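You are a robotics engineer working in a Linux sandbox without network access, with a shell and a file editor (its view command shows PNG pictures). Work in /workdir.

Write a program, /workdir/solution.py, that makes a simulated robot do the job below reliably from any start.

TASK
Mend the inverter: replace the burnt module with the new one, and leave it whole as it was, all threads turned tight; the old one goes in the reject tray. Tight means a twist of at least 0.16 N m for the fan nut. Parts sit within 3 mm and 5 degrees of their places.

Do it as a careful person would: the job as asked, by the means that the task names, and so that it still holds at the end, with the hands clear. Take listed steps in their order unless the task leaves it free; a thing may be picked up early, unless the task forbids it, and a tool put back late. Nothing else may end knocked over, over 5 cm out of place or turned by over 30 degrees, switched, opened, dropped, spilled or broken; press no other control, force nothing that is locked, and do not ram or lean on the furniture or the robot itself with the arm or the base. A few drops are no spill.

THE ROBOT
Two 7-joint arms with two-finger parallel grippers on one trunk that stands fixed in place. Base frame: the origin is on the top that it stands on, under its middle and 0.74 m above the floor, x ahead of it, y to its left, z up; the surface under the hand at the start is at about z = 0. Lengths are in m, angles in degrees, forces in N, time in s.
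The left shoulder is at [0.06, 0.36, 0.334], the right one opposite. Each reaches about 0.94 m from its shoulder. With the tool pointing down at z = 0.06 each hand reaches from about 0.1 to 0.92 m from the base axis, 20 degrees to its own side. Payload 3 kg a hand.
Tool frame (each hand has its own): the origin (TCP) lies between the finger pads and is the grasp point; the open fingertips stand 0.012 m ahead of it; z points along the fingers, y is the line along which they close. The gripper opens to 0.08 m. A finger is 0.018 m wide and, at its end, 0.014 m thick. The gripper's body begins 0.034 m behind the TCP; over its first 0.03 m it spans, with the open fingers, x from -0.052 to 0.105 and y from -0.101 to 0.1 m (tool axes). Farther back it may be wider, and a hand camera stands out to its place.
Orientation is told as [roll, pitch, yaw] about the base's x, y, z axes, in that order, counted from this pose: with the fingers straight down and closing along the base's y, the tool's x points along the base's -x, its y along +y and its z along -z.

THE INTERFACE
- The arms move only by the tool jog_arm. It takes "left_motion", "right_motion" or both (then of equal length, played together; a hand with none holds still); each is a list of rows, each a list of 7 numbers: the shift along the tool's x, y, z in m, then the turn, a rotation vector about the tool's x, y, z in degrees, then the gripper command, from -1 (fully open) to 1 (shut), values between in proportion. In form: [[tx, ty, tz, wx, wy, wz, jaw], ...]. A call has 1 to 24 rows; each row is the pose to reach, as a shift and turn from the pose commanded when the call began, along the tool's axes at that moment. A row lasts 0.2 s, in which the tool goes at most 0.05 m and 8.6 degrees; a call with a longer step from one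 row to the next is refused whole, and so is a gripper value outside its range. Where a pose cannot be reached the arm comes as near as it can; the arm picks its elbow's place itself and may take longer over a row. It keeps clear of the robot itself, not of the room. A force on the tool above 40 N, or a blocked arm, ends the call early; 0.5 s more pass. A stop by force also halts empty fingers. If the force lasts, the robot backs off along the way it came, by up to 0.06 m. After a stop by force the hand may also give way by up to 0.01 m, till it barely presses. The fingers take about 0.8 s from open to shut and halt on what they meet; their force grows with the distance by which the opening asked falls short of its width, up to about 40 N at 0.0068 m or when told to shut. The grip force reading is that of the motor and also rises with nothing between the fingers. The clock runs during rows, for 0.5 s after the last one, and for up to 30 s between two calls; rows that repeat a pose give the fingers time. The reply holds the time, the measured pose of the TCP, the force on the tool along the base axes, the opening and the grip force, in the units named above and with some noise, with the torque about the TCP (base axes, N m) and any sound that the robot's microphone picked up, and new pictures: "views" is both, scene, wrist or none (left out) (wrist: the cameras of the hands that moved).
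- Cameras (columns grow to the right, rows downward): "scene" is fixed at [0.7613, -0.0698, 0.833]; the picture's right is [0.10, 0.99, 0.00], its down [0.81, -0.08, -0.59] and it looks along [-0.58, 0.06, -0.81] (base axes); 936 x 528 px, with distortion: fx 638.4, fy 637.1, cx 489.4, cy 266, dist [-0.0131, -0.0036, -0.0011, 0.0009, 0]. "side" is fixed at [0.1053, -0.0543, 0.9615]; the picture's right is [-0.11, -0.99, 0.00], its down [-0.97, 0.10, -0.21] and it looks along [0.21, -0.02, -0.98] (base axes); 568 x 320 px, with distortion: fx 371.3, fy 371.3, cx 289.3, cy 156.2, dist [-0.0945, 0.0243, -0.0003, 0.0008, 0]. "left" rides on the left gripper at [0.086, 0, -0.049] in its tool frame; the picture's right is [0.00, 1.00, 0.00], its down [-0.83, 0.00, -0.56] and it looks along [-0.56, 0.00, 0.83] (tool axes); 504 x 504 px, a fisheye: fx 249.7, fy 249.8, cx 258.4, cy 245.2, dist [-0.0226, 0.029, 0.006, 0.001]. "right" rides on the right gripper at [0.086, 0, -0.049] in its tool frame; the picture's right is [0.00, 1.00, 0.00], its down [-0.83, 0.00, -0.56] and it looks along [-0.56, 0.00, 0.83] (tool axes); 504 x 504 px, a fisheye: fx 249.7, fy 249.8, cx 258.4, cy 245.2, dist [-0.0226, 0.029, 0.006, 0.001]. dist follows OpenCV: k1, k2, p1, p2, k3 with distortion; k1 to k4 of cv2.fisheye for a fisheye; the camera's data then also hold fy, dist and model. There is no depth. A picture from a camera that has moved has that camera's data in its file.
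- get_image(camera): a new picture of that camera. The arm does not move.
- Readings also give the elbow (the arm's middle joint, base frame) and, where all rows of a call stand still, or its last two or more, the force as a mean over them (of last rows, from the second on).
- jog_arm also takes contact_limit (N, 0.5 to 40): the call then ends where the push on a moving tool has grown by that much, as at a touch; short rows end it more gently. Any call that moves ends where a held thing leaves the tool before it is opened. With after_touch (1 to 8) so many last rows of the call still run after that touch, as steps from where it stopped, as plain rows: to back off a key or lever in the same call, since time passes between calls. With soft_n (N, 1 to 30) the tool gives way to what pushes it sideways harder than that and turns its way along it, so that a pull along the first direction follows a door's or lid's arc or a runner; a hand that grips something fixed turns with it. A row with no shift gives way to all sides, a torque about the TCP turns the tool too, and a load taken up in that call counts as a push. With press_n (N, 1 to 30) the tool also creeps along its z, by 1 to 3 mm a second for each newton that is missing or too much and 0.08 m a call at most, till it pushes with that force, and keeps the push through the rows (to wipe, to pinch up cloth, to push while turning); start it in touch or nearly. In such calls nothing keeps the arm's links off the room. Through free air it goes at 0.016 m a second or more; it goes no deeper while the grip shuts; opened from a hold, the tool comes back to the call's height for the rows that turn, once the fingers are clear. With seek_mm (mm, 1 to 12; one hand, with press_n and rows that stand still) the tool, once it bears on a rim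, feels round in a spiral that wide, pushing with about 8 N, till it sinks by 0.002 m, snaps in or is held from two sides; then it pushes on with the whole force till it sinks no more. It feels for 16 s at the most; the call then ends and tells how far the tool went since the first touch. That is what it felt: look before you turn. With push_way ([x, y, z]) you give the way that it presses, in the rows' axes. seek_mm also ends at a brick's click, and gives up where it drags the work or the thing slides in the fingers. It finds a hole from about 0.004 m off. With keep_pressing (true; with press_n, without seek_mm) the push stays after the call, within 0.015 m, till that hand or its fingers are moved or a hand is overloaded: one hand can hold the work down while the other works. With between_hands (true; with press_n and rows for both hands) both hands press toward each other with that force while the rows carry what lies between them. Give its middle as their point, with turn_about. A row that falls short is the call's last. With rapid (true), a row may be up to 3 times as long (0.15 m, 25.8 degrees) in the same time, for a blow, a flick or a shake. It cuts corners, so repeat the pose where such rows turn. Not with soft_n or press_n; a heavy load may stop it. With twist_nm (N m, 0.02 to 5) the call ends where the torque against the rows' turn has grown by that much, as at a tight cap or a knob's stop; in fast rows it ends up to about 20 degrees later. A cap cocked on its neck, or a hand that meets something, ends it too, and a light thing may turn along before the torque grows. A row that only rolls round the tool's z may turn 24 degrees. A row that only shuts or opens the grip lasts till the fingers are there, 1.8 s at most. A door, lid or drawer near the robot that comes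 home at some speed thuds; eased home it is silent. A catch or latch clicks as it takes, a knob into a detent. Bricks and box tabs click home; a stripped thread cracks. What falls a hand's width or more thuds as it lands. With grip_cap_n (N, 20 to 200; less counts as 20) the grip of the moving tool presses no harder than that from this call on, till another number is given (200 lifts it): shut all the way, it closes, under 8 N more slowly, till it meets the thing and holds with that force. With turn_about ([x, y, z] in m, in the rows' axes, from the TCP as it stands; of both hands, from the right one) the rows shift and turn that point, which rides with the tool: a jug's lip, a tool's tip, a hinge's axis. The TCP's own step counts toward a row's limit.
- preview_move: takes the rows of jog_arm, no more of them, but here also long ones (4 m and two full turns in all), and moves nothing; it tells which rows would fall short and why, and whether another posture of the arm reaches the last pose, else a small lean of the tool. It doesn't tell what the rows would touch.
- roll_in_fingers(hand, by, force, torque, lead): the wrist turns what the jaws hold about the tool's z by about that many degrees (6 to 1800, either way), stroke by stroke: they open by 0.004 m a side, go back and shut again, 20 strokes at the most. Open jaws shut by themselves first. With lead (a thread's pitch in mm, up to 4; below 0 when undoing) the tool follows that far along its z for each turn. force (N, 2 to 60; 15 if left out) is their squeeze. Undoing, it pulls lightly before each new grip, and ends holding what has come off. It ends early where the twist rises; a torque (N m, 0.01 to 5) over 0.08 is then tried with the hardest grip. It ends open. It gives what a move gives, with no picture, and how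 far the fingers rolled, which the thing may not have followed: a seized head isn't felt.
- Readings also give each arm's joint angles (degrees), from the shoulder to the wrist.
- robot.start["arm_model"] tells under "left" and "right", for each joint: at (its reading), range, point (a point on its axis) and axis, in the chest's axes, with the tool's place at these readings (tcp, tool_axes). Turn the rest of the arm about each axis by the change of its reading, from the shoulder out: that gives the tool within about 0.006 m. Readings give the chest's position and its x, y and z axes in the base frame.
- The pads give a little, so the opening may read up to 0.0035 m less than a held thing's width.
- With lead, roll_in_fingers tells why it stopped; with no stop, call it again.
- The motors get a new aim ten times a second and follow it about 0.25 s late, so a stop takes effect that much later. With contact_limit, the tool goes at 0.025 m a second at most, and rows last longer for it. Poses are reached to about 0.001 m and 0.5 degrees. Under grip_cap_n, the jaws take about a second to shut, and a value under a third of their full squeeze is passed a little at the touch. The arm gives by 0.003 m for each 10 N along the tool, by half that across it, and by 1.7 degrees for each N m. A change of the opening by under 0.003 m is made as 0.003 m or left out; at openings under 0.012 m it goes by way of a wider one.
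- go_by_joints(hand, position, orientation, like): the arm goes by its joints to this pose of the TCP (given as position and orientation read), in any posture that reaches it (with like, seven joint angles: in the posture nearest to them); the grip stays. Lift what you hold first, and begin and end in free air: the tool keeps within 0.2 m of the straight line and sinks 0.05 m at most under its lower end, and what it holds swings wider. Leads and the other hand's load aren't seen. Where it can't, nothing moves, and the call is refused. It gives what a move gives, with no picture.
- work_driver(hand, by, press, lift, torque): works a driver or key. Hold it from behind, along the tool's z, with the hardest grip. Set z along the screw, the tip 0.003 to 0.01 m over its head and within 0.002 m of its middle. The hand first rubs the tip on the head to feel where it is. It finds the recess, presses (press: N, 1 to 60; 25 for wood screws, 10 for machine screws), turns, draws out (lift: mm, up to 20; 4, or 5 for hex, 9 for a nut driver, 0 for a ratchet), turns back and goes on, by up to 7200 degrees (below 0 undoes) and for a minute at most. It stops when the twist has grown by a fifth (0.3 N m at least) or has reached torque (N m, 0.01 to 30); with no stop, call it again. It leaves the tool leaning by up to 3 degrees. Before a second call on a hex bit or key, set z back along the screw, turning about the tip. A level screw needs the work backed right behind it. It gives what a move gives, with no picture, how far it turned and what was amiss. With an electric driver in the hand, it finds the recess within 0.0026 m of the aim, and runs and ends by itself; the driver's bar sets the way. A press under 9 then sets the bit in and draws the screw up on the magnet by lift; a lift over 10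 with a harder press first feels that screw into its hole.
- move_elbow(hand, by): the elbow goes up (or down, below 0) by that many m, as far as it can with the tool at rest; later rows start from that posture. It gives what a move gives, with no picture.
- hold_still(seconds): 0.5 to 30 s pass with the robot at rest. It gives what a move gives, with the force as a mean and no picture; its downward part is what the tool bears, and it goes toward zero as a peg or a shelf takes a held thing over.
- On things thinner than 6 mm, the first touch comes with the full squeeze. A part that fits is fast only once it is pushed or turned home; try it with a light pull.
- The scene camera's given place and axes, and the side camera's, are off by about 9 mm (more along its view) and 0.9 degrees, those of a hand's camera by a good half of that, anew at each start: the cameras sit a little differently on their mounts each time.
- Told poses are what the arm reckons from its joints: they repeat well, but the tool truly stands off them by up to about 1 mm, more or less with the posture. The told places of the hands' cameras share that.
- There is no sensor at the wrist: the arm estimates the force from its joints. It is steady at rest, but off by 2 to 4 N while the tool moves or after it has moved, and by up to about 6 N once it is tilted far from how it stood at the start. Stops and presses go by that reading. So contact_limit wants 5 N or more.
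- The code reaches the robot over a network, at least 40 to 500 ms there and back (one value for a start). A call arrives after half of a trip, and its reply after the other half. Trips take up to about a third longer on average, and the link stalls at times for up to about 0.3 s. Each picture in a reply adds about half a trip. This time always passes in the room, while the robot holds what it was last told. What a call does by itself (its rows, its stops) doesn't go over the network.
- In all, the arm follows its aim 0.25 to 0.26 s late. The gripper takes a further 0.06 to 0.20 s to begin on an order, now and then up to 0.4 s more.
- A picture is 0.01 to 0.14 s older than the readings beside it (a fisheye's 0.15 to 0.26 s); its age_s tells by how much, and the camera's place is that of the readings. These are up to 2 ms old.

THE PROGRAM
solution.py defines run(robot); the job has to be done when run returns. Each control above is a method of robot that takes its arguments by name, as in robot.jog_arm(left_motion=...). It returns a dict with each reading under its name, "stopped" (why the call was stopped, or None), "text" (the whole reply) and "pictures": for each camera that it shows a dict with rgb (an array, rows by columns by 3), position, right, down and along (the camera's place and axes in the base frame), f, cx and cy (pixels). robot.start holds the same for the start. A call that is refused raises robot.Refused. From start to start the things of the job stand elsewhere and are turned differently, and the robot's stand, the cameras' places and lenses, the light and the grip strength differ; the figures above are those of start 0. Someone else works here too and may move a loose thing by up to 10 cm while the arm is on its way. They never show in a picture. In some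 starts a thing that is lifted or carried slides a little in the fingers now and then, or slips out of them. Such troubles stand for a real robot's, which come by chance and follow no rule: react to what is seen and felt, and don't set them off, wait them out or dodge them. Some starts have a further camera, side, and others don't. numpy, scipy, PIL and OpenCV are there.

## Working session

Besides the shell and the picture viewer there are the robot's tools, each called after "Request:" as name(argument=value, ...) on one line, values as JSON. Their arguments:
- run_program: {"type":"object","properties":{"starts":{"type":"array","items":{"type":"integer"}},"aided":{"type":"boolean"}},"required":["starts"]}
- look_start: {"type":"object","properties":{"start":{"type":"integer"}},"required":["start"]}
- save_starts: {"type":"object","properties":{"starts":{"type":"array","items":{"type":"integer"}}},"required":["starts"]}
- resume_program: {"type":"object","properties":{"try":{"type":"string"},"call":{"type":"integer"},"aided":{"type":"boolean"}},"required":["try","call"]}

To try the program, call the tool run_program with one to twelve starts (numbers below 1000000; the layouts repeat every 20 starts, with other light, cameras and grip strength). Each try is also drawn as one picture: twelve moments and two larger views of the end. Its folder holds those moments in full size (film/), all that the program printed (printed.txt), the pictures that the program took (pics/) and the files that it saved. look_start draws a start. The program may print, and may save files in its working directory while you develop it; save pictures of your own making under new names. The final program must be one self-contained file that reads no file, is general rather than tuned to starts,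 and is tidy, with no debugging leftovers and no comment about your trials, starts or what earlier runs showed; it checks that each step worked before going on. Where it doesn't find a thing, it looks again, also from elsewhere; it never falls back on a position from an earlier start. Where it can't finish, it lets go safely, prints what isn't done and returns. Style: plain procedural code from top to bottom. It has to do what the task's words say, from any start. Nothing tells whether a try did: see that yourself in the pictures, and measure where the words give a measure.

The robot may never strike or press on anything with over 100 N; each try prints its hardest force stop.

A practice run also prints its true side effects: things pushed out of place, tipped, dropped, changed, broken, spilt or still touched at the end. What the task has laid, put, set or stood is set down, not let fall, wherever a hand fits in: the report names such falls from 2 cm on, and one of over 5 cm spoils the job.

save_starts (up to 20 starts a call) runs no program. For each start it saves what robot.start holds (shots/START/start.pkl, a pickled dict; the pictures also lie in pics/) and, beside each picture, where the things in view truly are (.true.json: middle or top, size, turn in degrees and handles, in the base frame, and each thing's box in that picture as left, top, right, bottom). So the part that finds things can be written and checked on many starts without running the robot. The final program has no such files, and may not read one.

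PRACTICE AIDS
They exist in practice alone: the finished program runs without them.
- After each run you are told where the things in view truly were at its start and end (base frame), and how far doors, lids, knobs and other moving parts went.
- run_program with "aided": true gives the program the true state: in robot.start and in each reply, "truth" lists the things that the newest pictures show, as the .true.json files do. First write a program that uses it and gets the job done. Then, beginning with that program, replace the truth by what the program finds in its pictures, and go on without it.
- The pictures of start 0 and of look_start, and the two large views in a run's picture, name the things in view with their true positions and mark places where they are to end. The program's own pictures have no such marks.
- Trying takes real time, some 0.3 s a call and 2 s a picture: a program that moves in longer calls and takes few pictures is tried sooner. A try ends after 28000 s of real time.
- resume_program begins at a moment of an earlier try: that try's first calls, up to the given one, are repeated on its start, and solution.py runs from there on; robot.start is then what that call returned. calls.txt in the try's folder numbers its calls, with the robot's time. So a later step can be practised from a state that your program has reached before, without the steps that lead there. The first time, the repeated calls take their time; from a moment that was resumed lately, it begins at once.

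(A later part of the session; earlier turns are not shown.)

View /workdir/view/m0.png

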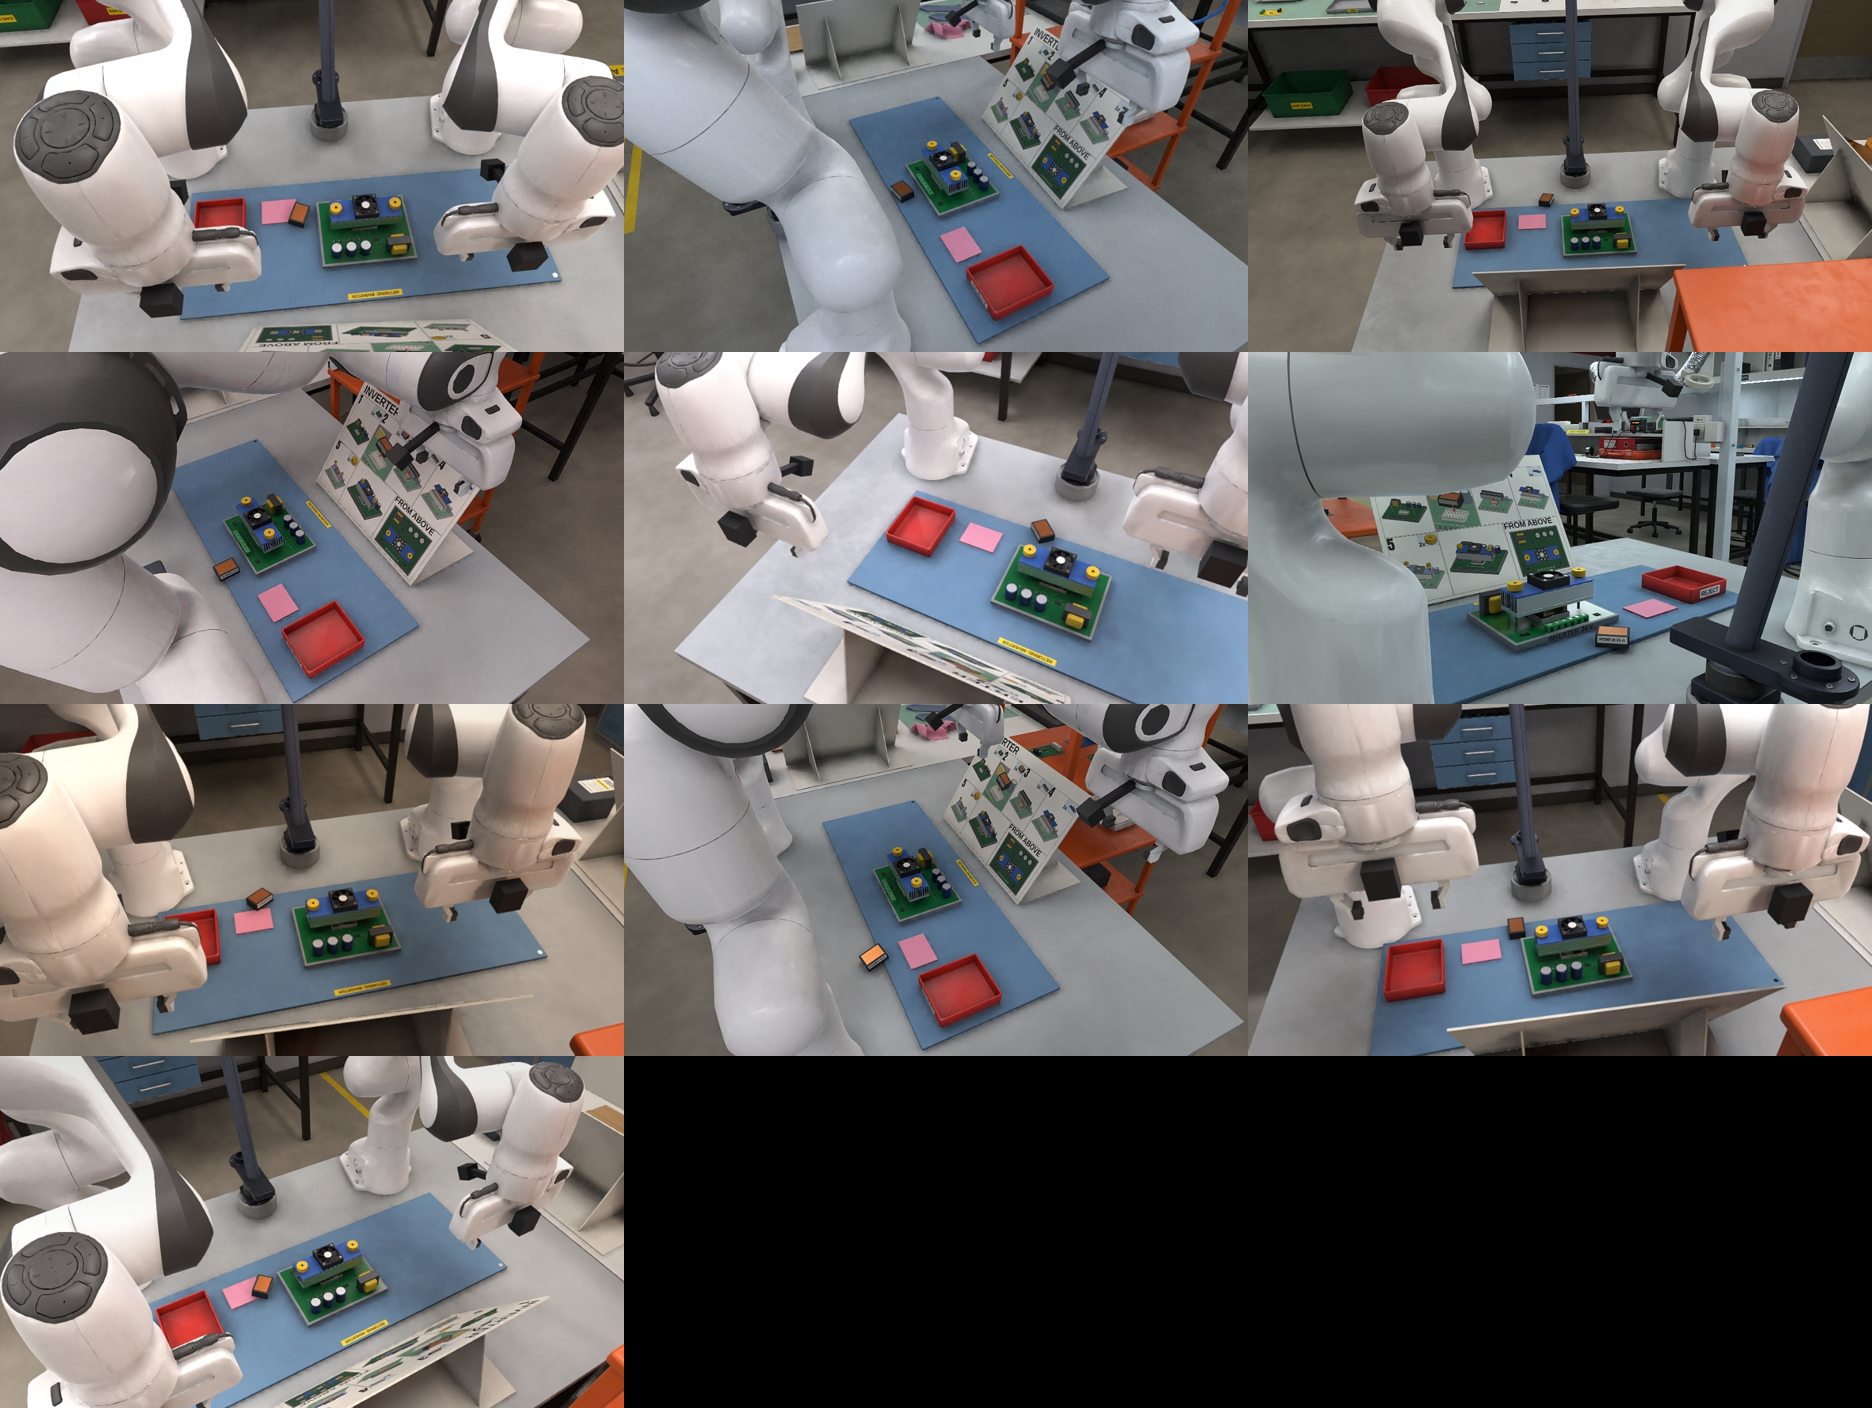

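View /workdir/view/m1.png

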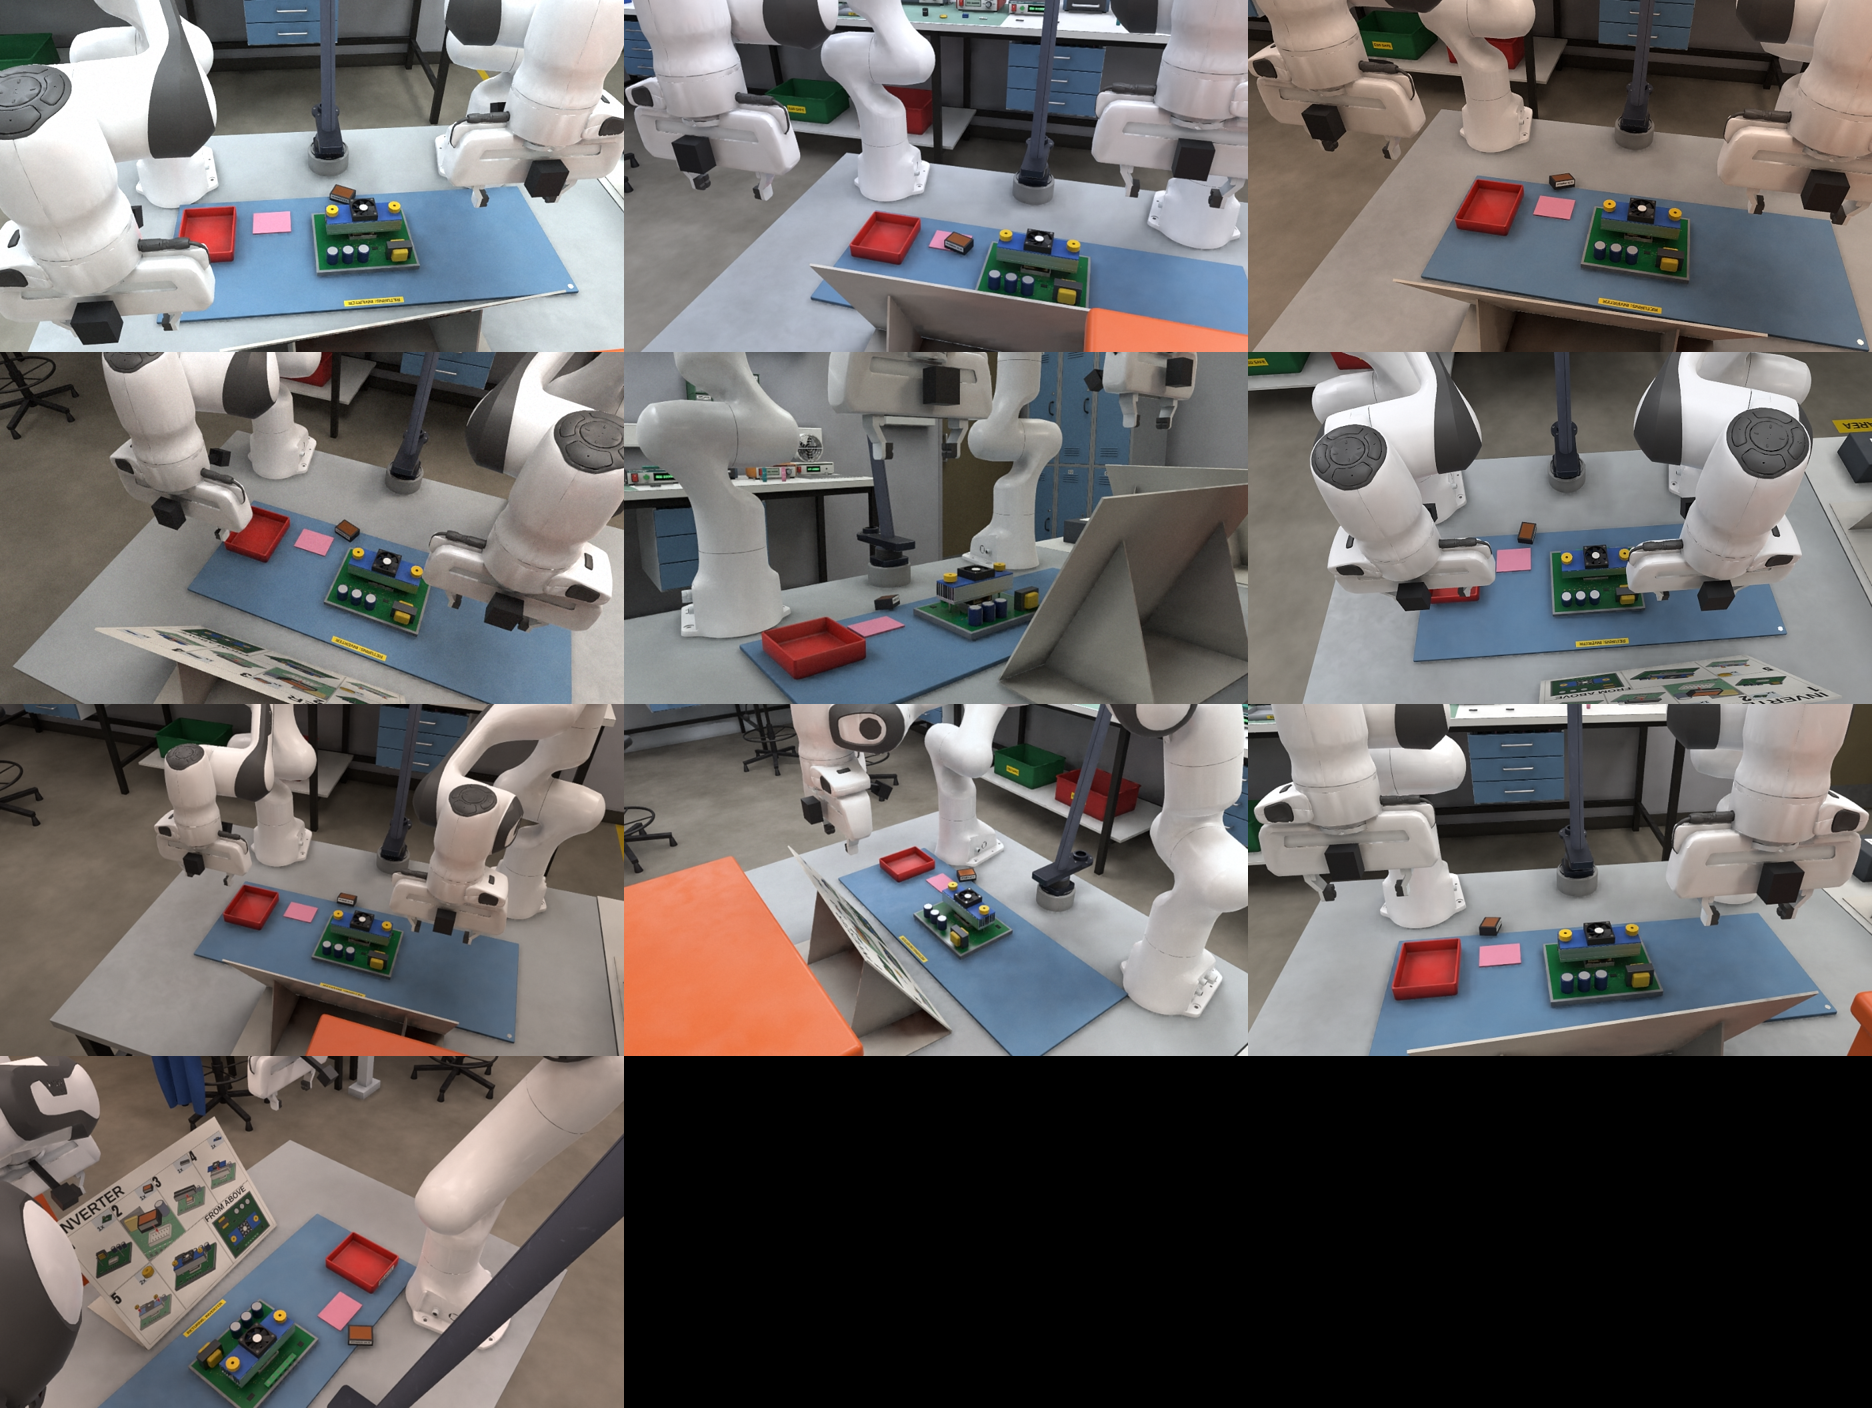

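```bash
cd /workdir; mkdir -p dev; cat > dev/base0.py <<'EOF'
import numpy as np, cv2, json, pickle
from scipy.spatial.transform import Rotation as Rot

R0 = np.diag([-1.0, 1.0, -1.0])
S = {}

def ori(roll=0.0, pitch=0.0, yaw=0.0):
    return Rot.from_euler('xyz', [roll, pitch, yaw], degrees=True).as_matrix() @ R0

def note(r):
    S['last'] = r
    return r

def pose(h):
    r = S['last']
    return np.array(r[h + '_position'], float), ori(*r[h + '_orientation'])

def jaw_of(w):
    return float(np.clip(1 - 2 * w / 0.08, -1, 1))

def init(robot):
    S['robot'] = robot
    S['last'] = robot.start
    S['cmd'] = {h: pose(h) for h in ('left', 'right')}
    S['jaw'] = {h: (1.0 if robot.start[h + '_gripper_force'] > 8 else jaw_of(robot.start[h + '_gripper_width'])) for h in ('left', 'right')}

def show(tag, h):
    r = S['last']
    print(tag, 't=%.1f' % r['time_s'], 'pos', r[h + '_position'], 'ori', r[h + '_orientation'], 'F', r[h + '_force'], 'T', r[h + '_ft_torque'], 'w', r[h + '_gripper_width'], 'gf', r[h + '_gripper_force'], 'stop', r['stopped'])
    extra = [l for l in r['text'].split('\n') if not l.startswith(('left_', 'right_', 'chest', 'time_s'))]
    if extra: print('     ', extra)

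def move(h, p=None, R=None, jaw=None, step=0.04, turn=8.0, hold=0, views='none', **kw):
    p0, Ra = S['cmd'][h]
    p = p0 if p is None else np.array(p, float)
    R = Ra if R is None else R
    if jaw is not None: S['jaw'][h] = jaw
    rv = Rot.from_matrix(Ra.T @ R).as_rotvec()
    n = int(max(1, np.ceil(np.linalg.norm(p - p0) / step), np.ceil(np.degrees(np.linalg.norm(rv)) / turn)))
    way = [(p0 + (p - p0) * (i + 1) / n, Ra @ Rot.from_rotvec(rv * (i + 1) / n).as_matrix()) for i in range(n)]
    way += [way[-1]] * hold
    while way:
        part, way = way[:24], way[24:]
        pc, Rc = S['cmd'][h]
        rows = [list(Rc.T @ (q - pc)) + list(Rot.from_matrix(Rc.T @ Q).as_rotvec(degrees=True)) + [S['jaw'][h]] for q, Q in part]
        rows = [[float(v) for v in row] for row in rows]
        r = note(S['robot'].jog_arm(**{h + '_motion': rows}, views=('none' if way else views), **kw))
        if r['stopped'] or 'press_n' in kw or 'soft_n' in kw:
            S['cmd'][h] = pose(h)
            if r['stopped']: break
        else:
            S['cmd'][h] = part[-1]
    return r

def snap(h, tag=None):
    r = S['robot'].get_image(camera=h)
    if tag:
        with open(tag + '.pkl', 'wb') as f: pickle.dump(r, f)
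    return r

CAM = np.array([0.086, 0, -0.049])
CAMDIR = np.array([-0.56, 0, 0.83]) / np.hypot(0.56, 0.83)
def view_pose(target, dist, R):
    return np.array(target) - R @ CAMDIR * dist - R @ CAM
EOF
cat > dev/ex1.py <<'EOF'

def run(robot):
    init(robot)
    h = 'right'
    T = {t['name']: t for t in robot.start['truth']} if 'truth' in robot.start else {}
    print(json.dumps(robot.start.get('truth'))[:300])
    move('left', [0.40, 0.40, 0.33]); show('left away', 'left')
    move(h, [0.42, -0.15, 0.33]); show('a', h)
    R = ori(0, -25, -4)
    for y in (-0.10, 0.0, 0.10):
        for c, d in (([0.63, y, 0.17], 0.19), ([0.57, y, 0.075], 0.19)):
            move(h, view_pose(c, d, R), R, hold=2); show('leaf', h); snap(h)
    move(h, [0.34, 0.045, 0.25], ori()); show('b', h)
    move(h, [0.304, 0.045, 0.22], ori(), hold=2); show('c', h); snap(h)
    move(h, [0.304, 0.045, 0.13], ori(), hold=2); show('c', h); snap(h)
    R = ori(0, 30, 0)
    move(h, view_pose([0.304, 0.045, 0.085], 0.16, R), R, hold=2); show('top', h); snap(h)
    move(h, [0.304, -0.1, 0.2], ori())
    move(h, [0.272, -0.096, 0.07], ori(0,0,-20), hold=2); show('mod', h); snap(h)
    move(h, [0.272, -0.096, 0.07], ori(0,0,70), hold=2); show('mod', h); snap(h)
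    move(h, [0.272, -0.096, 0.16], ori(0,0,70))
    R = ori(0, -25, 90)
    move(h, view_pose([0.304, -0.02, 0.06], 0.2, R)+[0,0,0.03], R, hold=2); show('end', h); snap(h)
    move(h, [0.304, -0.1, 0.25], ori())
    print(S['last']['text'])
EOF
cat dev/base0.py dev/ex1.py > solution.py
```

```text
(no output)
```

Request:
run_program(starts=[0], aided=true)

```text
start 0: the program ran to its end; ended at 42 s after 30 calls; force stops 0; side effects: none; picture: runs/002_start0/film.png
truly, at the start (base frame, m): finned heat sink middle [0.304, 0.045, 0.06], turned -90.0 degrees; fan bracket middle [0.304, 0.045, 0.084], turned -90.0 degrees; new module middle [0.272, -0.096, 0.021], turned -20.0 degrees; fan nut middle [0.304, 0.107, 0.085], turned -90.0 degrees; fan nut middle [0.304, -0.017, 0.085], turned -90.0 degrees; burnt module middle [0.304, 0.045, 0.035], turned -90.0 degrees; reject tray top [0.287, -0.27, 0.012], turned -90.0 degrees; inverter leaflet middle [0.615, 0.004, 0.133], turned -94.0 degrees; inverter chassis middle [0.322, 0.045, 0.047], turned -90.0 degrees; repair kit board middle [0.327, 0.045, 0.006], turned -90.0 degrees; reject tray middle [0.287, -0.27, 0.023], turned -90.0 degrees
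truly, at the end (base frame, m): finned heat sink middle [0.304, 0.045, 0.06], turned -90.0 degrees; fan bracket middle [0.304, 0.045, 0.084], turned -90.0 degrees; new module middle [0.272, -0.096, 0.021], turned -20.0 degrees; fan nut middle [0.304, 0.107, 0.085], turned -90.0 degrees; fan nut middle [0.304, -0.017, 0.085], turned -90.0 degrees; burnt module middle [0.304, 0.045, 0.035], turned -90.0 degrees; reject tray top [0.287, -0.27, 0.012], turned -90.0 degrees; inverter chassis middle [0.322, 0.045, 0.047], turned -90.0 degrees; repair kit board middle [0.327, 0.045, 0.006], turned -90.0 degrees; reject tray middle [0.287, -0.27, 0.023], turned -90.0 degrees; inverter leaflet middle [0.615, 0.004, 0.133], turned -94.0 degrees
 -0.22, -0.2] w 0.08 gf 0.0 stop None
      ["right joints allow a turn about the tool's z of: [40.0, -300.0]"]
leaf t=16.5 pos [0.5064, 0.1051, 0.1651] ori [0.0, -25.0, -4.1] F [-1.3, 1.0, 0.4] T [0.1, -0.18, -0.12] w 0.08 gf 0.1 stop None
      ["right joints allow a turn about the tool's z of: [30.0, -310.0]"]
b t=18.5 pos [0.3398, 0.0451, 0.2502] ori [0.4, -0.3, -0.1] F [0.0, -0.2, -0.6] T [0.11, 0.07, -0.07] w 0.08 gf 0.0 stop None
      ["right joints allow a turn about the tool's z of: [100.0, -260.0]"]
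c t=20.1 pos [0.3039, 0.0449, 0.2199] ori [0.1, 0.0, 0.0] F [0.5, -0.9, 0.1] T [0.17, 0.05, 0.03] w 0.08 gf 0.2 stop None
      ["right joints allow a turn about the tool's z of: [60.0, -260.0]"]
c t=22.2 pos [0.304, 0.0454, 0.1294] ori [0.1, 0.0, 0.0] F [-0.9, -1.5, -0.8] T [0.07, -0.11, 0.2] w 0.08 gf 0.0 stop None
      ["right joints allow a turn about the tool's z of: [50.0, -310.0]"]
top t=24.6 pos [0.3431, 0.0447, 0.1592] ori [-0.2, 29.9, 0.0] F [-1.3, -0.3, -0.8] T [-0.11, -0.11, 0.07] w 0.08 gf 0.1 stop None
      ["right joints allow a turn about the tool's z of: [80.0, -300.0]"]
mod t=30.4 pos [0.272, -0.096, 0.0701] ori [0.0, 0.1, -20.0] F [-1.0, 1.2, -1.1] T [-0.14, -0.13, 0.15] w 0.08 gf 0.0 stop None
      ["right joints allow a turn about the tool's z of: [30.0, -330.0]"]
mod t=34.2 pos [0.2723, -0.0955, 0.0702] ori [-0.2, 0.1, 70.1] F [-0.7, 0.2, -0.8] T [0.06, -0.13, 0.02] w 0.08 gf 0.1 stop None
      ["right joints allow a turn about the tool's z of: [120.0, -240.0]"]
end t=38.4 pos [0.3041, -0.0924, 0.185] ori [-0.2, -24.8, 90.0] F [0.9, 1.1, 0.6] T [-0.24, 0.06, 0.03] w 0.08 gf 0.1 stop None
      ["right joints allow a turn about the tool's z of: [200.0, 0.0]"]
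time_s: 41.9
left_position: [0.3993, 0.4, 0.3299]
left_orientation: [0.0, 0.0, 0.0]
left_force: [-1.1, -0.8, 0.1]
left_ft_torque: [-0.06, -0.14, 0.02]
left_gripper_width: 0.08
left_gripper_force: 0.0
left_joint angles: [3.5, -38.0, -9.5, 153.9, -6.5, 63.8, -1.1]
left_elbow: [-0.0691, 0.3819, 0.633]
right_position: [0.3039, -0.0996, 0.2502]
right_orientation: [-0.2, 0.0, -0.2]
right_force: [0.0, 1.0, 1.7]
right_ft_torque: [-0.08, -0.11, -0.09]
right_gripper_width: 0.08
right_gripper_force: 0.1
right_joint angles: [-96.9, 33.5, 142.1, 158.2, -25.5, 52.4, 66.6]
right_elbow: [0.0961, -0.485, 0.6329]
right joints allow a turn about the tool's z of: [60.0, -310.0]
chest position: [-0.0001, -0.0001, 0.3341]
chest axes: [[1.0, 0.0, 0.0], [0.0, 1.0, -0.0001], [0.0, 0.0001, 1.0]]
```

```bash
cd /workdir; ls runs/002_start0 runs/002_start0/pics; head -c 1500 runs/002_start0/printed.txt; cat runs/002_start0/calls.txt | head -8
cat > dev/mont.py <<'EOF'
import sys
from PIL import Image
# usage: mont.py out cols scale [crop l,t,r,b] files...
out, cols, sc = sys.argv[1], int(sys.argv[2]), float(sys.argv[3])
fs = sys.argv[4:]
crop = None
if ',' in fs[0]:
    crop = tuple(int(v) for v in fs[0].split(',')); fs = fs[1:]
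ims = [Image.open(f).convert('RGB') for f in fs]
if crop: ims = [i.crop(crop) for i in ims]
ims = [i.resize((int(i.width*sc), int(i.height*sc)), Image.LANCZOS) for i in ims]
w = max(i.width for i in ims); h = max(i.height for i in ims)
W = Image.new('RGB', (w*min(cols,len(ims)), h*((len(ims)+cols-1)//cols)))
for j, im in enumerate(ims): W.paste(im, ((j % cols)*w, (j//cols)*h))
W.save(out)
EOF
```

```text
runs/002_start0:
calls.txt
film
film.png
pics
printed.txt
solution.py

runs/002_start0/pics:
000_left.json
000_left.png
000_right.json
000_right.png
000_scene.json
000_scene.png
000_side.json
000_side.png
005_right.json
005_right.png
007_right.json
007_right.png
009_right.json
009_right.png
012_right.json
012_right.png
014_right.json
014_right.png
016_right.json
016_right.png
020_right.json
020_right.png
022_right.json
022_right.png
025_right.json
025_right.png
029_right.json
029_right.png
031_right.json
031_right.png
035_right.json
035_right.png
[{"name": "finned heat sink", "centre": [0.304, 0.045, 0.06], "size": [0.148, 0.05, 0.03], "yaw": -90.0, "tilt": 0, "foot_top_z": [0.045, 0.075]}, {"name": "fan bracket", "centre": [0.304, 0.045, 0.084], "size": [0.148, 0.05, 0.018], "yaw": -90.0, "tilt": 0, "foot_top_z": [0.075, 0.093]}, {"name": "
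left away t=2.1 pos [0.3992, 0.4001, 0.33] ori [-0.2, -0.1, 0.0] F [-0.3, -0.5, 0.0] T [0.0, -0.19, -0.04] w 0.08 gf 0.0 stop None
      ["left joints allow a turn about the tool's z of: [260.0, -180.0]"]
a t=3.6 pos [0.4196, -0.1499, 0.3295] ori [-0.1, -0.2, -0.1] F [0.2, 0.4, 2.4] T [0.05, -0.01, 0.02] w 0.08 gf 0.1 stop None
      ["right joints allow a turn about the tool's z of: [130.0, -290.0]"]
leaf t=5.7 pos [0.5654, -0.0946, 0.26] ori [0.0, -25.1, -4.1] F [-0.9, -0.7, -0.5] T [0.04, -0.21, -0.04] w 0.08 gf 0.1 stop None
      ["right joints allow a turn about the tool's z of: [60.0, -270.0]"]
leaf t=7.8 pos [0.5061, -0.0953, 0.165] ori [0.0, -25.0, -4.1] F [-0.7, -2.1, 0.1] T [0.29, -0.19, 0.02] w 0.08 gf 0.1 stop None
      ["right joints allow a turn about the tool's z of: [30.0, -300.0]"]
leaf t=10.0 pos [0.566, 0.005, 0.26] ori [0.0, -25.0, -4.1] F [-1.9, 0.0, 1.1] T [-0.03, -0.31, -0.2] w 0.08 gf 0.1 stop None
      ["right joints allow a turn about the tool's z of: [50.0, -290.0]"]
leaf t=12.1 pos [0.5061, 0.0046, 0.1649] ori [0.0, -25.1, -4.1] F [-1.3, -0.7, 1.6] T [0.21, -0.11, 0.13] w 0.08 gf 0.1 stop None
      ["right joints allow a turn about the tool's z of: 1 2.1 s jog_arm
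2 3.6 s jog_arm
3 5.7 s jog_arm
4 6.0 s get_image
5 7.8 s jog_arm
6 8.0 s get_image
7 10.0 s jog_arm
8 10.3 s get_image
```

```bash
cd /workdir; python3 - <<'EOF'
from PIL import Image
P='runs/002_start0/pics/'
ims=[Image.open(P+f'{n:03d}_right.png').rotate(180).crop((40,90,464,504)).resize((640,625),Image.LANCZOS) for n in (14,9,5,16,12,7)]
W=Image.new('RGB',(640*3,625*2))
for j,i in enumerate(ims): W.paste(i,((j%3)*640,(j//3)*625))
W.save('view/a.png')
EOF
P=runs/002_start0/pics; python3 dev/mont.py view/b.png 3 1.25 $P/020_right.png $P/022_right.png $P/025_right.png $P/029_right.png $P/031_right.png $P/035_right.png
```

```text
(no output)
```

View /workdir/view/a.png

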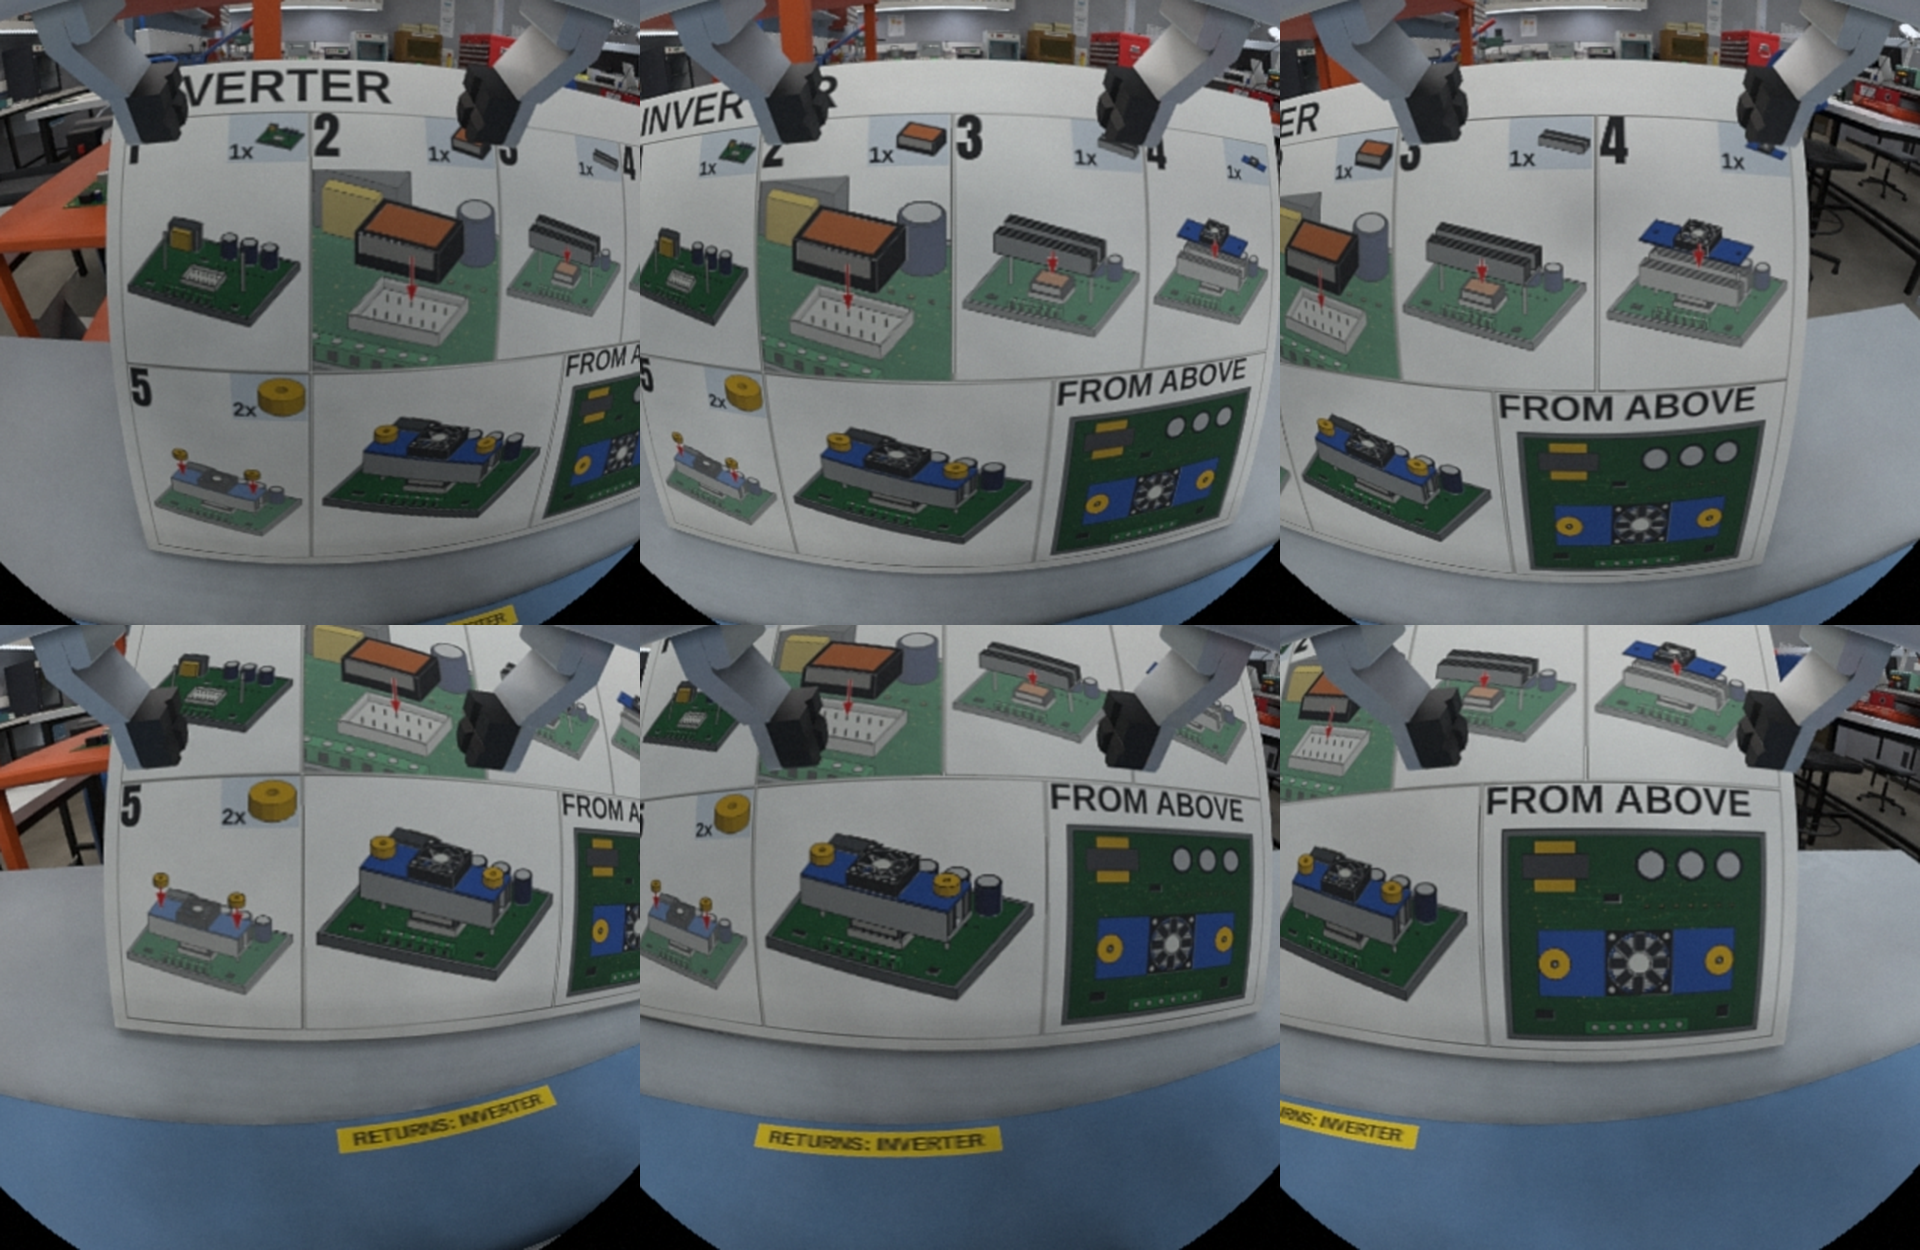

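View /workdir/view/b.png

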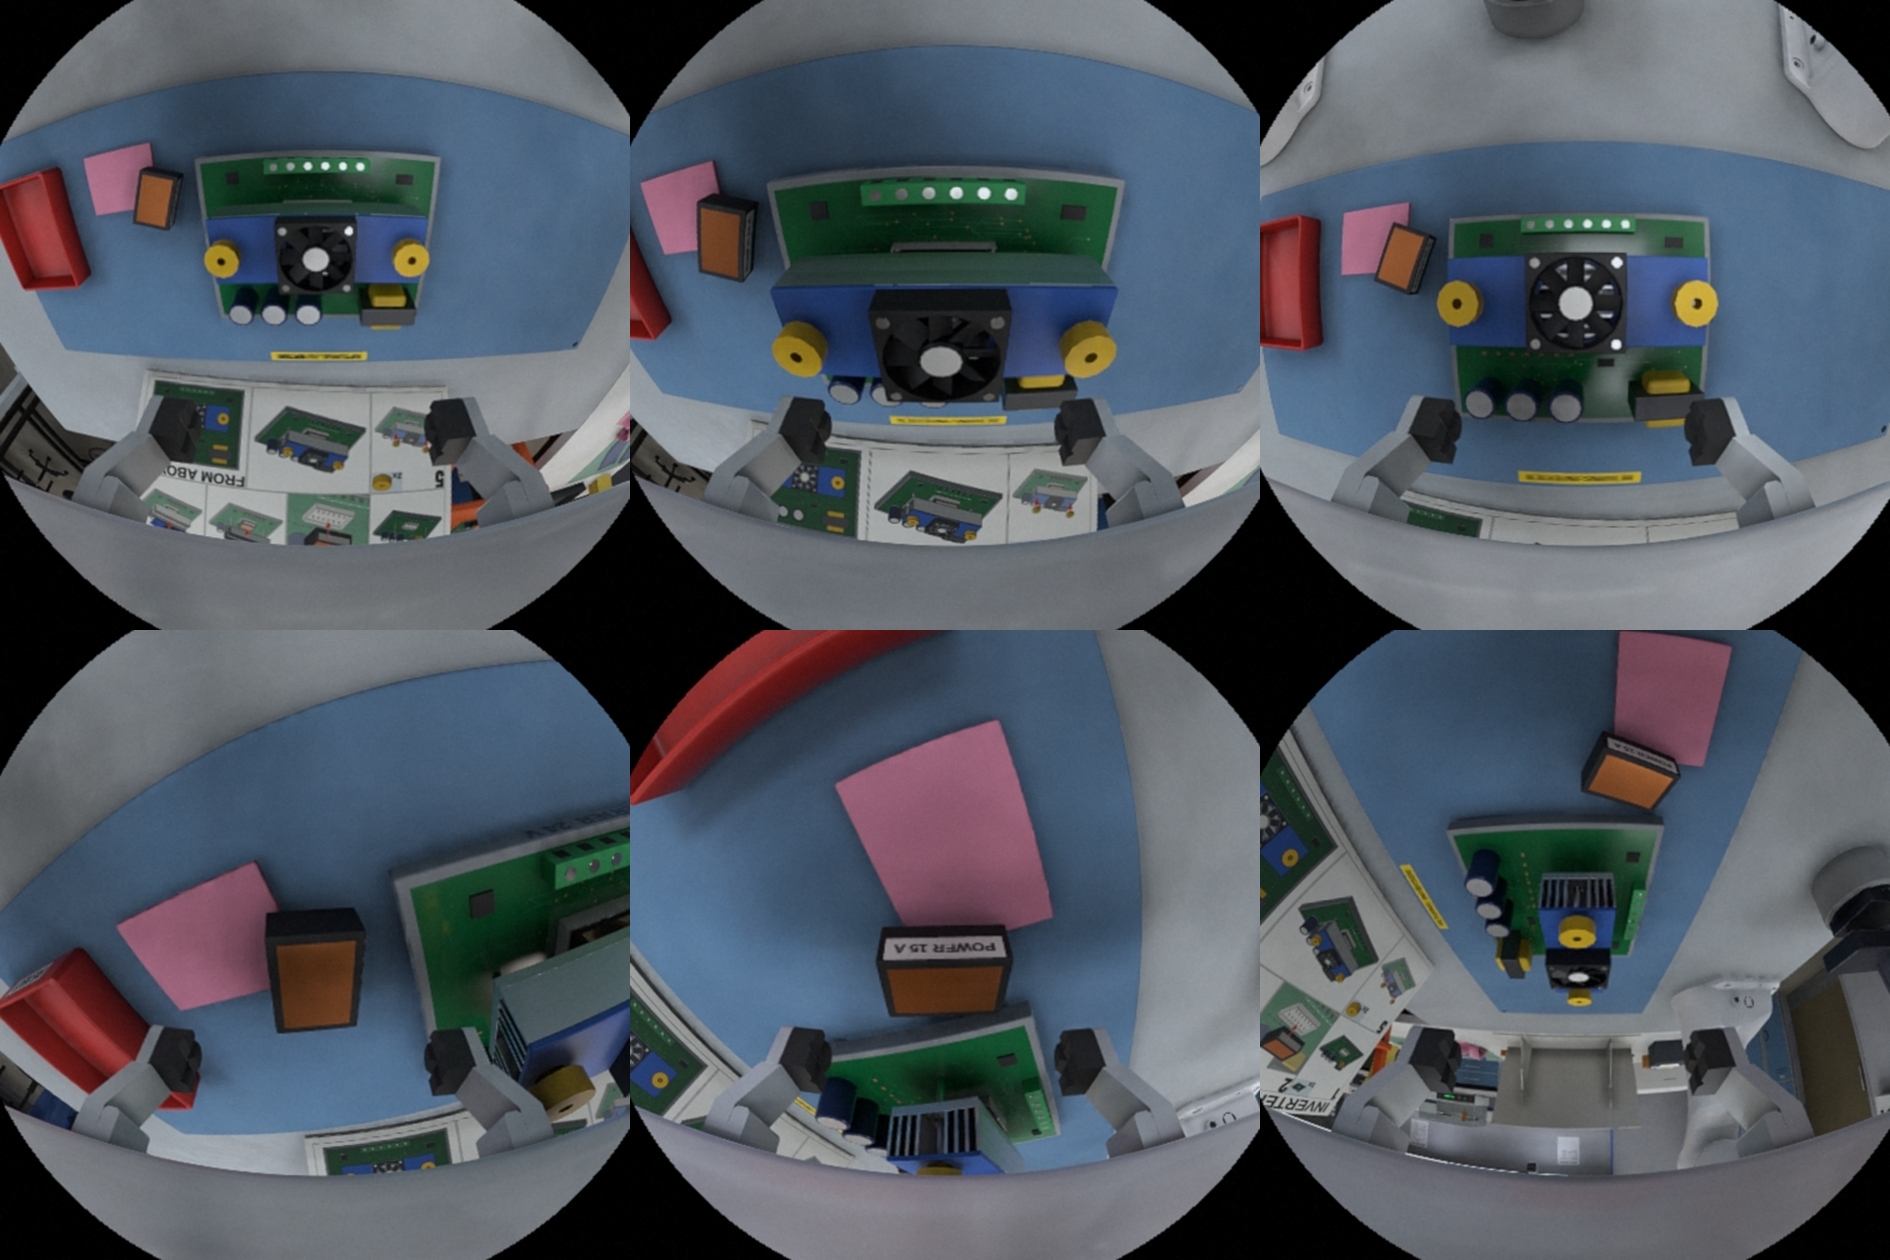

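```bash
cd /workdir; cat > dev/ex2.py <<'EOF'

def roll(h, **kw):
    r = note(S['robot'].roll_in_fingers(hand=h, **kw))
    S['cmd'][h] = pose(h)
    S['jaw'][h] = 1.0 if r[h + '_gripper_force'] > 5 else jaw_of(r[h + '_gripper_width'])
    show('roll %s' % kw, h)
    print({k: v for k, v in r.items() if not k.startswith(('left_', 'right_', 'chest')) and k not in ('text', 'pictures', 'truth')})
    return r

def tr(r, name):
    print('   truth', [(t['name'], t.get('centre'), t['yaw'], t.get('tilt')) for t in r.get('truth', []) if name in t['name']])

def run(robot):
    init(robot)
    move('right', [0.36, -0.12, 0.30], ori(0, 0, 0), hold=1); show('r', 'right')
    h = 'left'
    move(h, [0.36, 0.25, 0.33], ori(0, 0, -90))
    R = ori(0, -56, -90)
    move(h, view_pose([0.34, -0.12, 0.33], 0.26, R), R, hold=2); show('l', h); snap(h)
    move('right', None, ori(0, 0, 90), hold=2); snap(h)
    move('right', None, None, jaw=jaw_of(0.036), hold=6); snap(h)
    move('right', [0.36, -0.36, 0.30], ori(0, 0, 0), jaw=-1)
    move(h, [0.304, 0.107, 0.2], ori(0, 0, -90), jaw=jaw_of(0.036), hold=2); show('l', h)
    move(h, [0.304, 0.107, 0.13], hold=2); snap(h)
    move(h, [0.304, 0.107, 0.0925], hold=2, step=0.01); show('at nut', h); tr(snap(h), 'nut')
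    for i in range(6):
        r = roll(h, by=-360, force=30, lead=-1.5)
        tr(snap(h), 'nut')
        if r[h + '_gripper_force'] > 5: break
EOF
cat dev/base0.py dev/ex2.py > solution.py
```

```text
(no output)
```

Request:
run_program(starts=[0], aided=true)

```text
start 0: the program ran to its end; ended at 233 s after 26 calls; force stops 0; side effects: none; picture: runs/003_start0/film.png
truly, at the start (base frame, m): finned heat sink middle [0.304, 0.045, 0.06], turned -90.0 degrees; fan bracket middle [0.304, 0.045, 0.084], turned -90.0 degrees; new module middle [0.272, -0.096, 0.021], turned -20.0 degrees; fan nut middle [0.304, 0.107, 0.085], turned -90.0 degrees; fan nut middle [0.304, -0.017, 0.085], turned -90.0 degrees; burnt module middle [0.304, 0.045, 0.035], turned -90.0 degrees; reject tray top [0.287, -0.27, 0.012], turned -90.0 degrees; inverter leaflet middle [0.615, 0.004, 0.133], turned -94.0 degrees; inverter chassis middle [0.322, 0.045, 0.047], turned -90.0 degrees; repair kit board middle [0.327, 0.045, 0.006], turned -90.0 degrees; reject tray middle [0.287, -0.27, 0.023], turned -90.0 degrees
truly, at the end (base frame, m): finned heat sink middle [0.304, 0.045, 0.06], turned -90.0 degrees; fan bracket middle [0.304, 0.045, 0.084], turned -90.0 degrees; new module middle [0.272, -0.095, 0.021], turned -19.0 degrees; fan nut middle [0.304, 0.107, 0.09], turned -128.0 degrees; fan nut middle [0.304, -0.017, 0.085], turned -90.0 degrees; burnt module middle [0.304, 0.045, 0.035], turned -90.0 degrees; reject tray top [0.287, -0.27, 0.012], turned -90.0 degrees; inverter chassis middle [0.322, 0.045, 0.047], turned -90.0 degrees; repair kit board middle [0.327, 0.045, 0.006], turned -90.0 degrees; reject tray middle [0.287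, -0.27, 0.023], turned -90.0 degrees; inverter leaflet middle [0.615, 0.004, 0.133], turned -94.0 degrees
of: [160.0, -160.0]"]
   truth [('fan nut', [0.304, 0.107, 0.085], -90.0, 0), ('fan nut', [0.304, -0.017, 0.085], -90.0, 0)]
roll {'by': -360, 'force': 30, 'lead': -1.5} t=60.6 pos [0.3039, 0.107, 0.0939] ori [0.2, -0.4, 30.1] F [-1.4, 0.1, 0.3] T [0.03, -0.28, 0.05] w 0.0366 gf 0.2 stop None
      ['fingers rolled: -360.0', 'strokes: 4']
{'stopped': None, 'time_s': 60.6, 'fingers rolled': -360.0, 'strokes': 4}
   truth [('fan nut', [0.304, 0.107, 0.086], -127.0, 0), ('fan nut', [0.304, -0.017, 0.085], -90.0, 0)]
roll {'by': -360, 'force': 30, 'lead': -1.5} t=95.5 pos [0.3038, 0.107, 0.0952] ori [0.6, -0.5, 30.2] F [-0.3, -1.0, 1.1] T [0.06, -0.22, -0.05] w 0.0347 gf 0.0 stop None
      ['fingers rolled: -360.0', 'strokes: 3']
{'stopped': None, 'time_s': 95.5, 'fingers rolled': -360.0, 'strokes': 3}
   truth [('fan nut', [0.304, 0.107, 0.087], -127.0, 0), ('fan nut', [0.304, -0.017, 0.085], -90.0, 0)]
roll {'by': -360, 'force': 30, 'lead': -1.5} t=130.3 pos [0.3042, 0.1071, 0.0964] ori [0.7, -0.3, 29.8] F [0.3, -1.1, -0.8] T [0.11, -0.18, 0.05] w 0.0347 gf 0.2 stop None
      ['fingers rolled: -360.0', 'strokes: 3']
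{'stopped': None, 'time_s': 130.3, 'fingers rolled': -360.0, 'strokes': 3}
   truth [('fan nut', [0.304, 0.107, 0.087], -128.0, 0), ('fan nut', [0.304, -0.017, 0.085], -90.0, 0)]
roll {'by': -360, 'force': 30, 'lead': -1.5} t=163.9 pos [0.304, 0.107, 0.0968] ori [0.6, 0.1, 29.6] F [0.2, 0.1, -0.1] T [0.0, -0.15, -0.11] w 0.0347 gf 0.1 stop None
      ['fingers rolled: -360.0', 'strokes: 3']
{'stopped': None, 'time_s': 163.9, 'fingers rolled': -360.0, 'strokes': 3}
   truth [('fan nut', [0.304, 0.107, 0.088], -128.0, 0), ('fan nut', [0.304, -0.017, 0.085], -90.0, 0)]
roll {'by': -360, 'force': 30, 'lead': -1.5} t=198.5 pos [0.3035, 0.1068, 0.0986] ori [0.4, 0.3, 29.3] F [0.3, -0.1, 1.4] T [0.01, -0.21, -0.13] w 0.0347 gf 0.0 stop None
      ['fingers rolled: -360.0', 'strokes: 3']
{'stopped': None, 'time_s': 198.5, 'fingers rolled': -360.0, 'strokes': 3}
   truth [('fan nut', [0.304, 0.107, 0.089], -129.0, 0), ('fan nut', [0.304, -0.017, 0.085], -90.0, 0)]
roll {'by': -360, 'force': 30, 'lead': -1.5} t=232.5 pos [0.3038, 0.107, 0.099] ori [0.2, 0.3, 29.4] F [1.0, -0.1, -1.2] T [-0.08, -0.01, -0.02] w 0.0347 gf 0.1 stop None
      ['fingers rolled: -360.0', 'strokes: 3']
{'stopped': None, 'time_s': 232.5, 'fingers rolled': -360.0, 'strokes': 3}
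   truth [('fan nut', [0.304, 0.107, 0.09], -128.0, 0), ('fan nut', [0.304, -0.017, 0.085], -90.0, 0)]
```

```bash
cd /workdir; P=runs/003_start0/pics; ls $P | grep png | tr '\n' ' '; grep -v joints runs/003_start0/printed.txt | head -8 | cut -c1-220; F=($(ls $P/*_left.png)); python3 dev/mont.py view/a.png 3 1.2 ${F[1]} ${F[2]} ${F[3]} ${F[4]} ${F[5]} ${F[11]}
```

```text
000_left.png 000_right.png 000_scene.png 000_side.png 005_left.png 008_left.png 010_left.png 015_left.png 018_left.png 021_left.png 024_left.png 027_left.png 030_left.png 033_left.png 036_left.png r t=2.1 pos [0.3598, -0.1198, 0.2995] ori [0.0, -0.1, 0.0] F [1.0, -0.1, -0.1] T [0.06, 0.1, 0.03] w 0.08 gf 0.0 stop None
l t=7.9 pos [0.34, 0.0516, 0.374] ori [0.2, -55.9, -90.1] F [-1.9, -0.6, 1.1] T [-0.29, -0.54, 0.23] w 0.08 gf 0.1 stop None
l t=21.1 pos [0.3037, 0.1073, 0.2004] ori [0.0, -0.1, -90.0] F [-1.5, -0.8, 0.8] T [-0.08, -0.34, 0.02] w 0.0355 gf 0.1 stop None
at nut t=24.9 pos [0.3036, 0.1073, 0.0929] ori [0.0, -0.1, -90.0] F [-0.5, 0.1, 0.2] T [-0.07, -0.28, 0.13] w 0.0355 gf 0.1 stop None
   truth [('fan nut', [0.304, 0.107, 0.085], -90.0, 0), ('fan nut', [0.304, -0.017, 0.085], -90.0, 0)]
roll {'by': -360, 'force': 30, 'lead': -1.5} t=60.6 pos [0.3039, 0.107, 0.0939] ori [0.2, -0.4, 30.1] F [-1.4, 0.1, 0.3] T [0.03, -0.28, 0.05] w 0.0366 gf 0.2 stop None
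      ['fingers rolled: -360.0', 'strokes: 4']
{'stopped': None, 'time_s': 60.6, 'fingers rolled': -360.0, 'strokes': 4}
```

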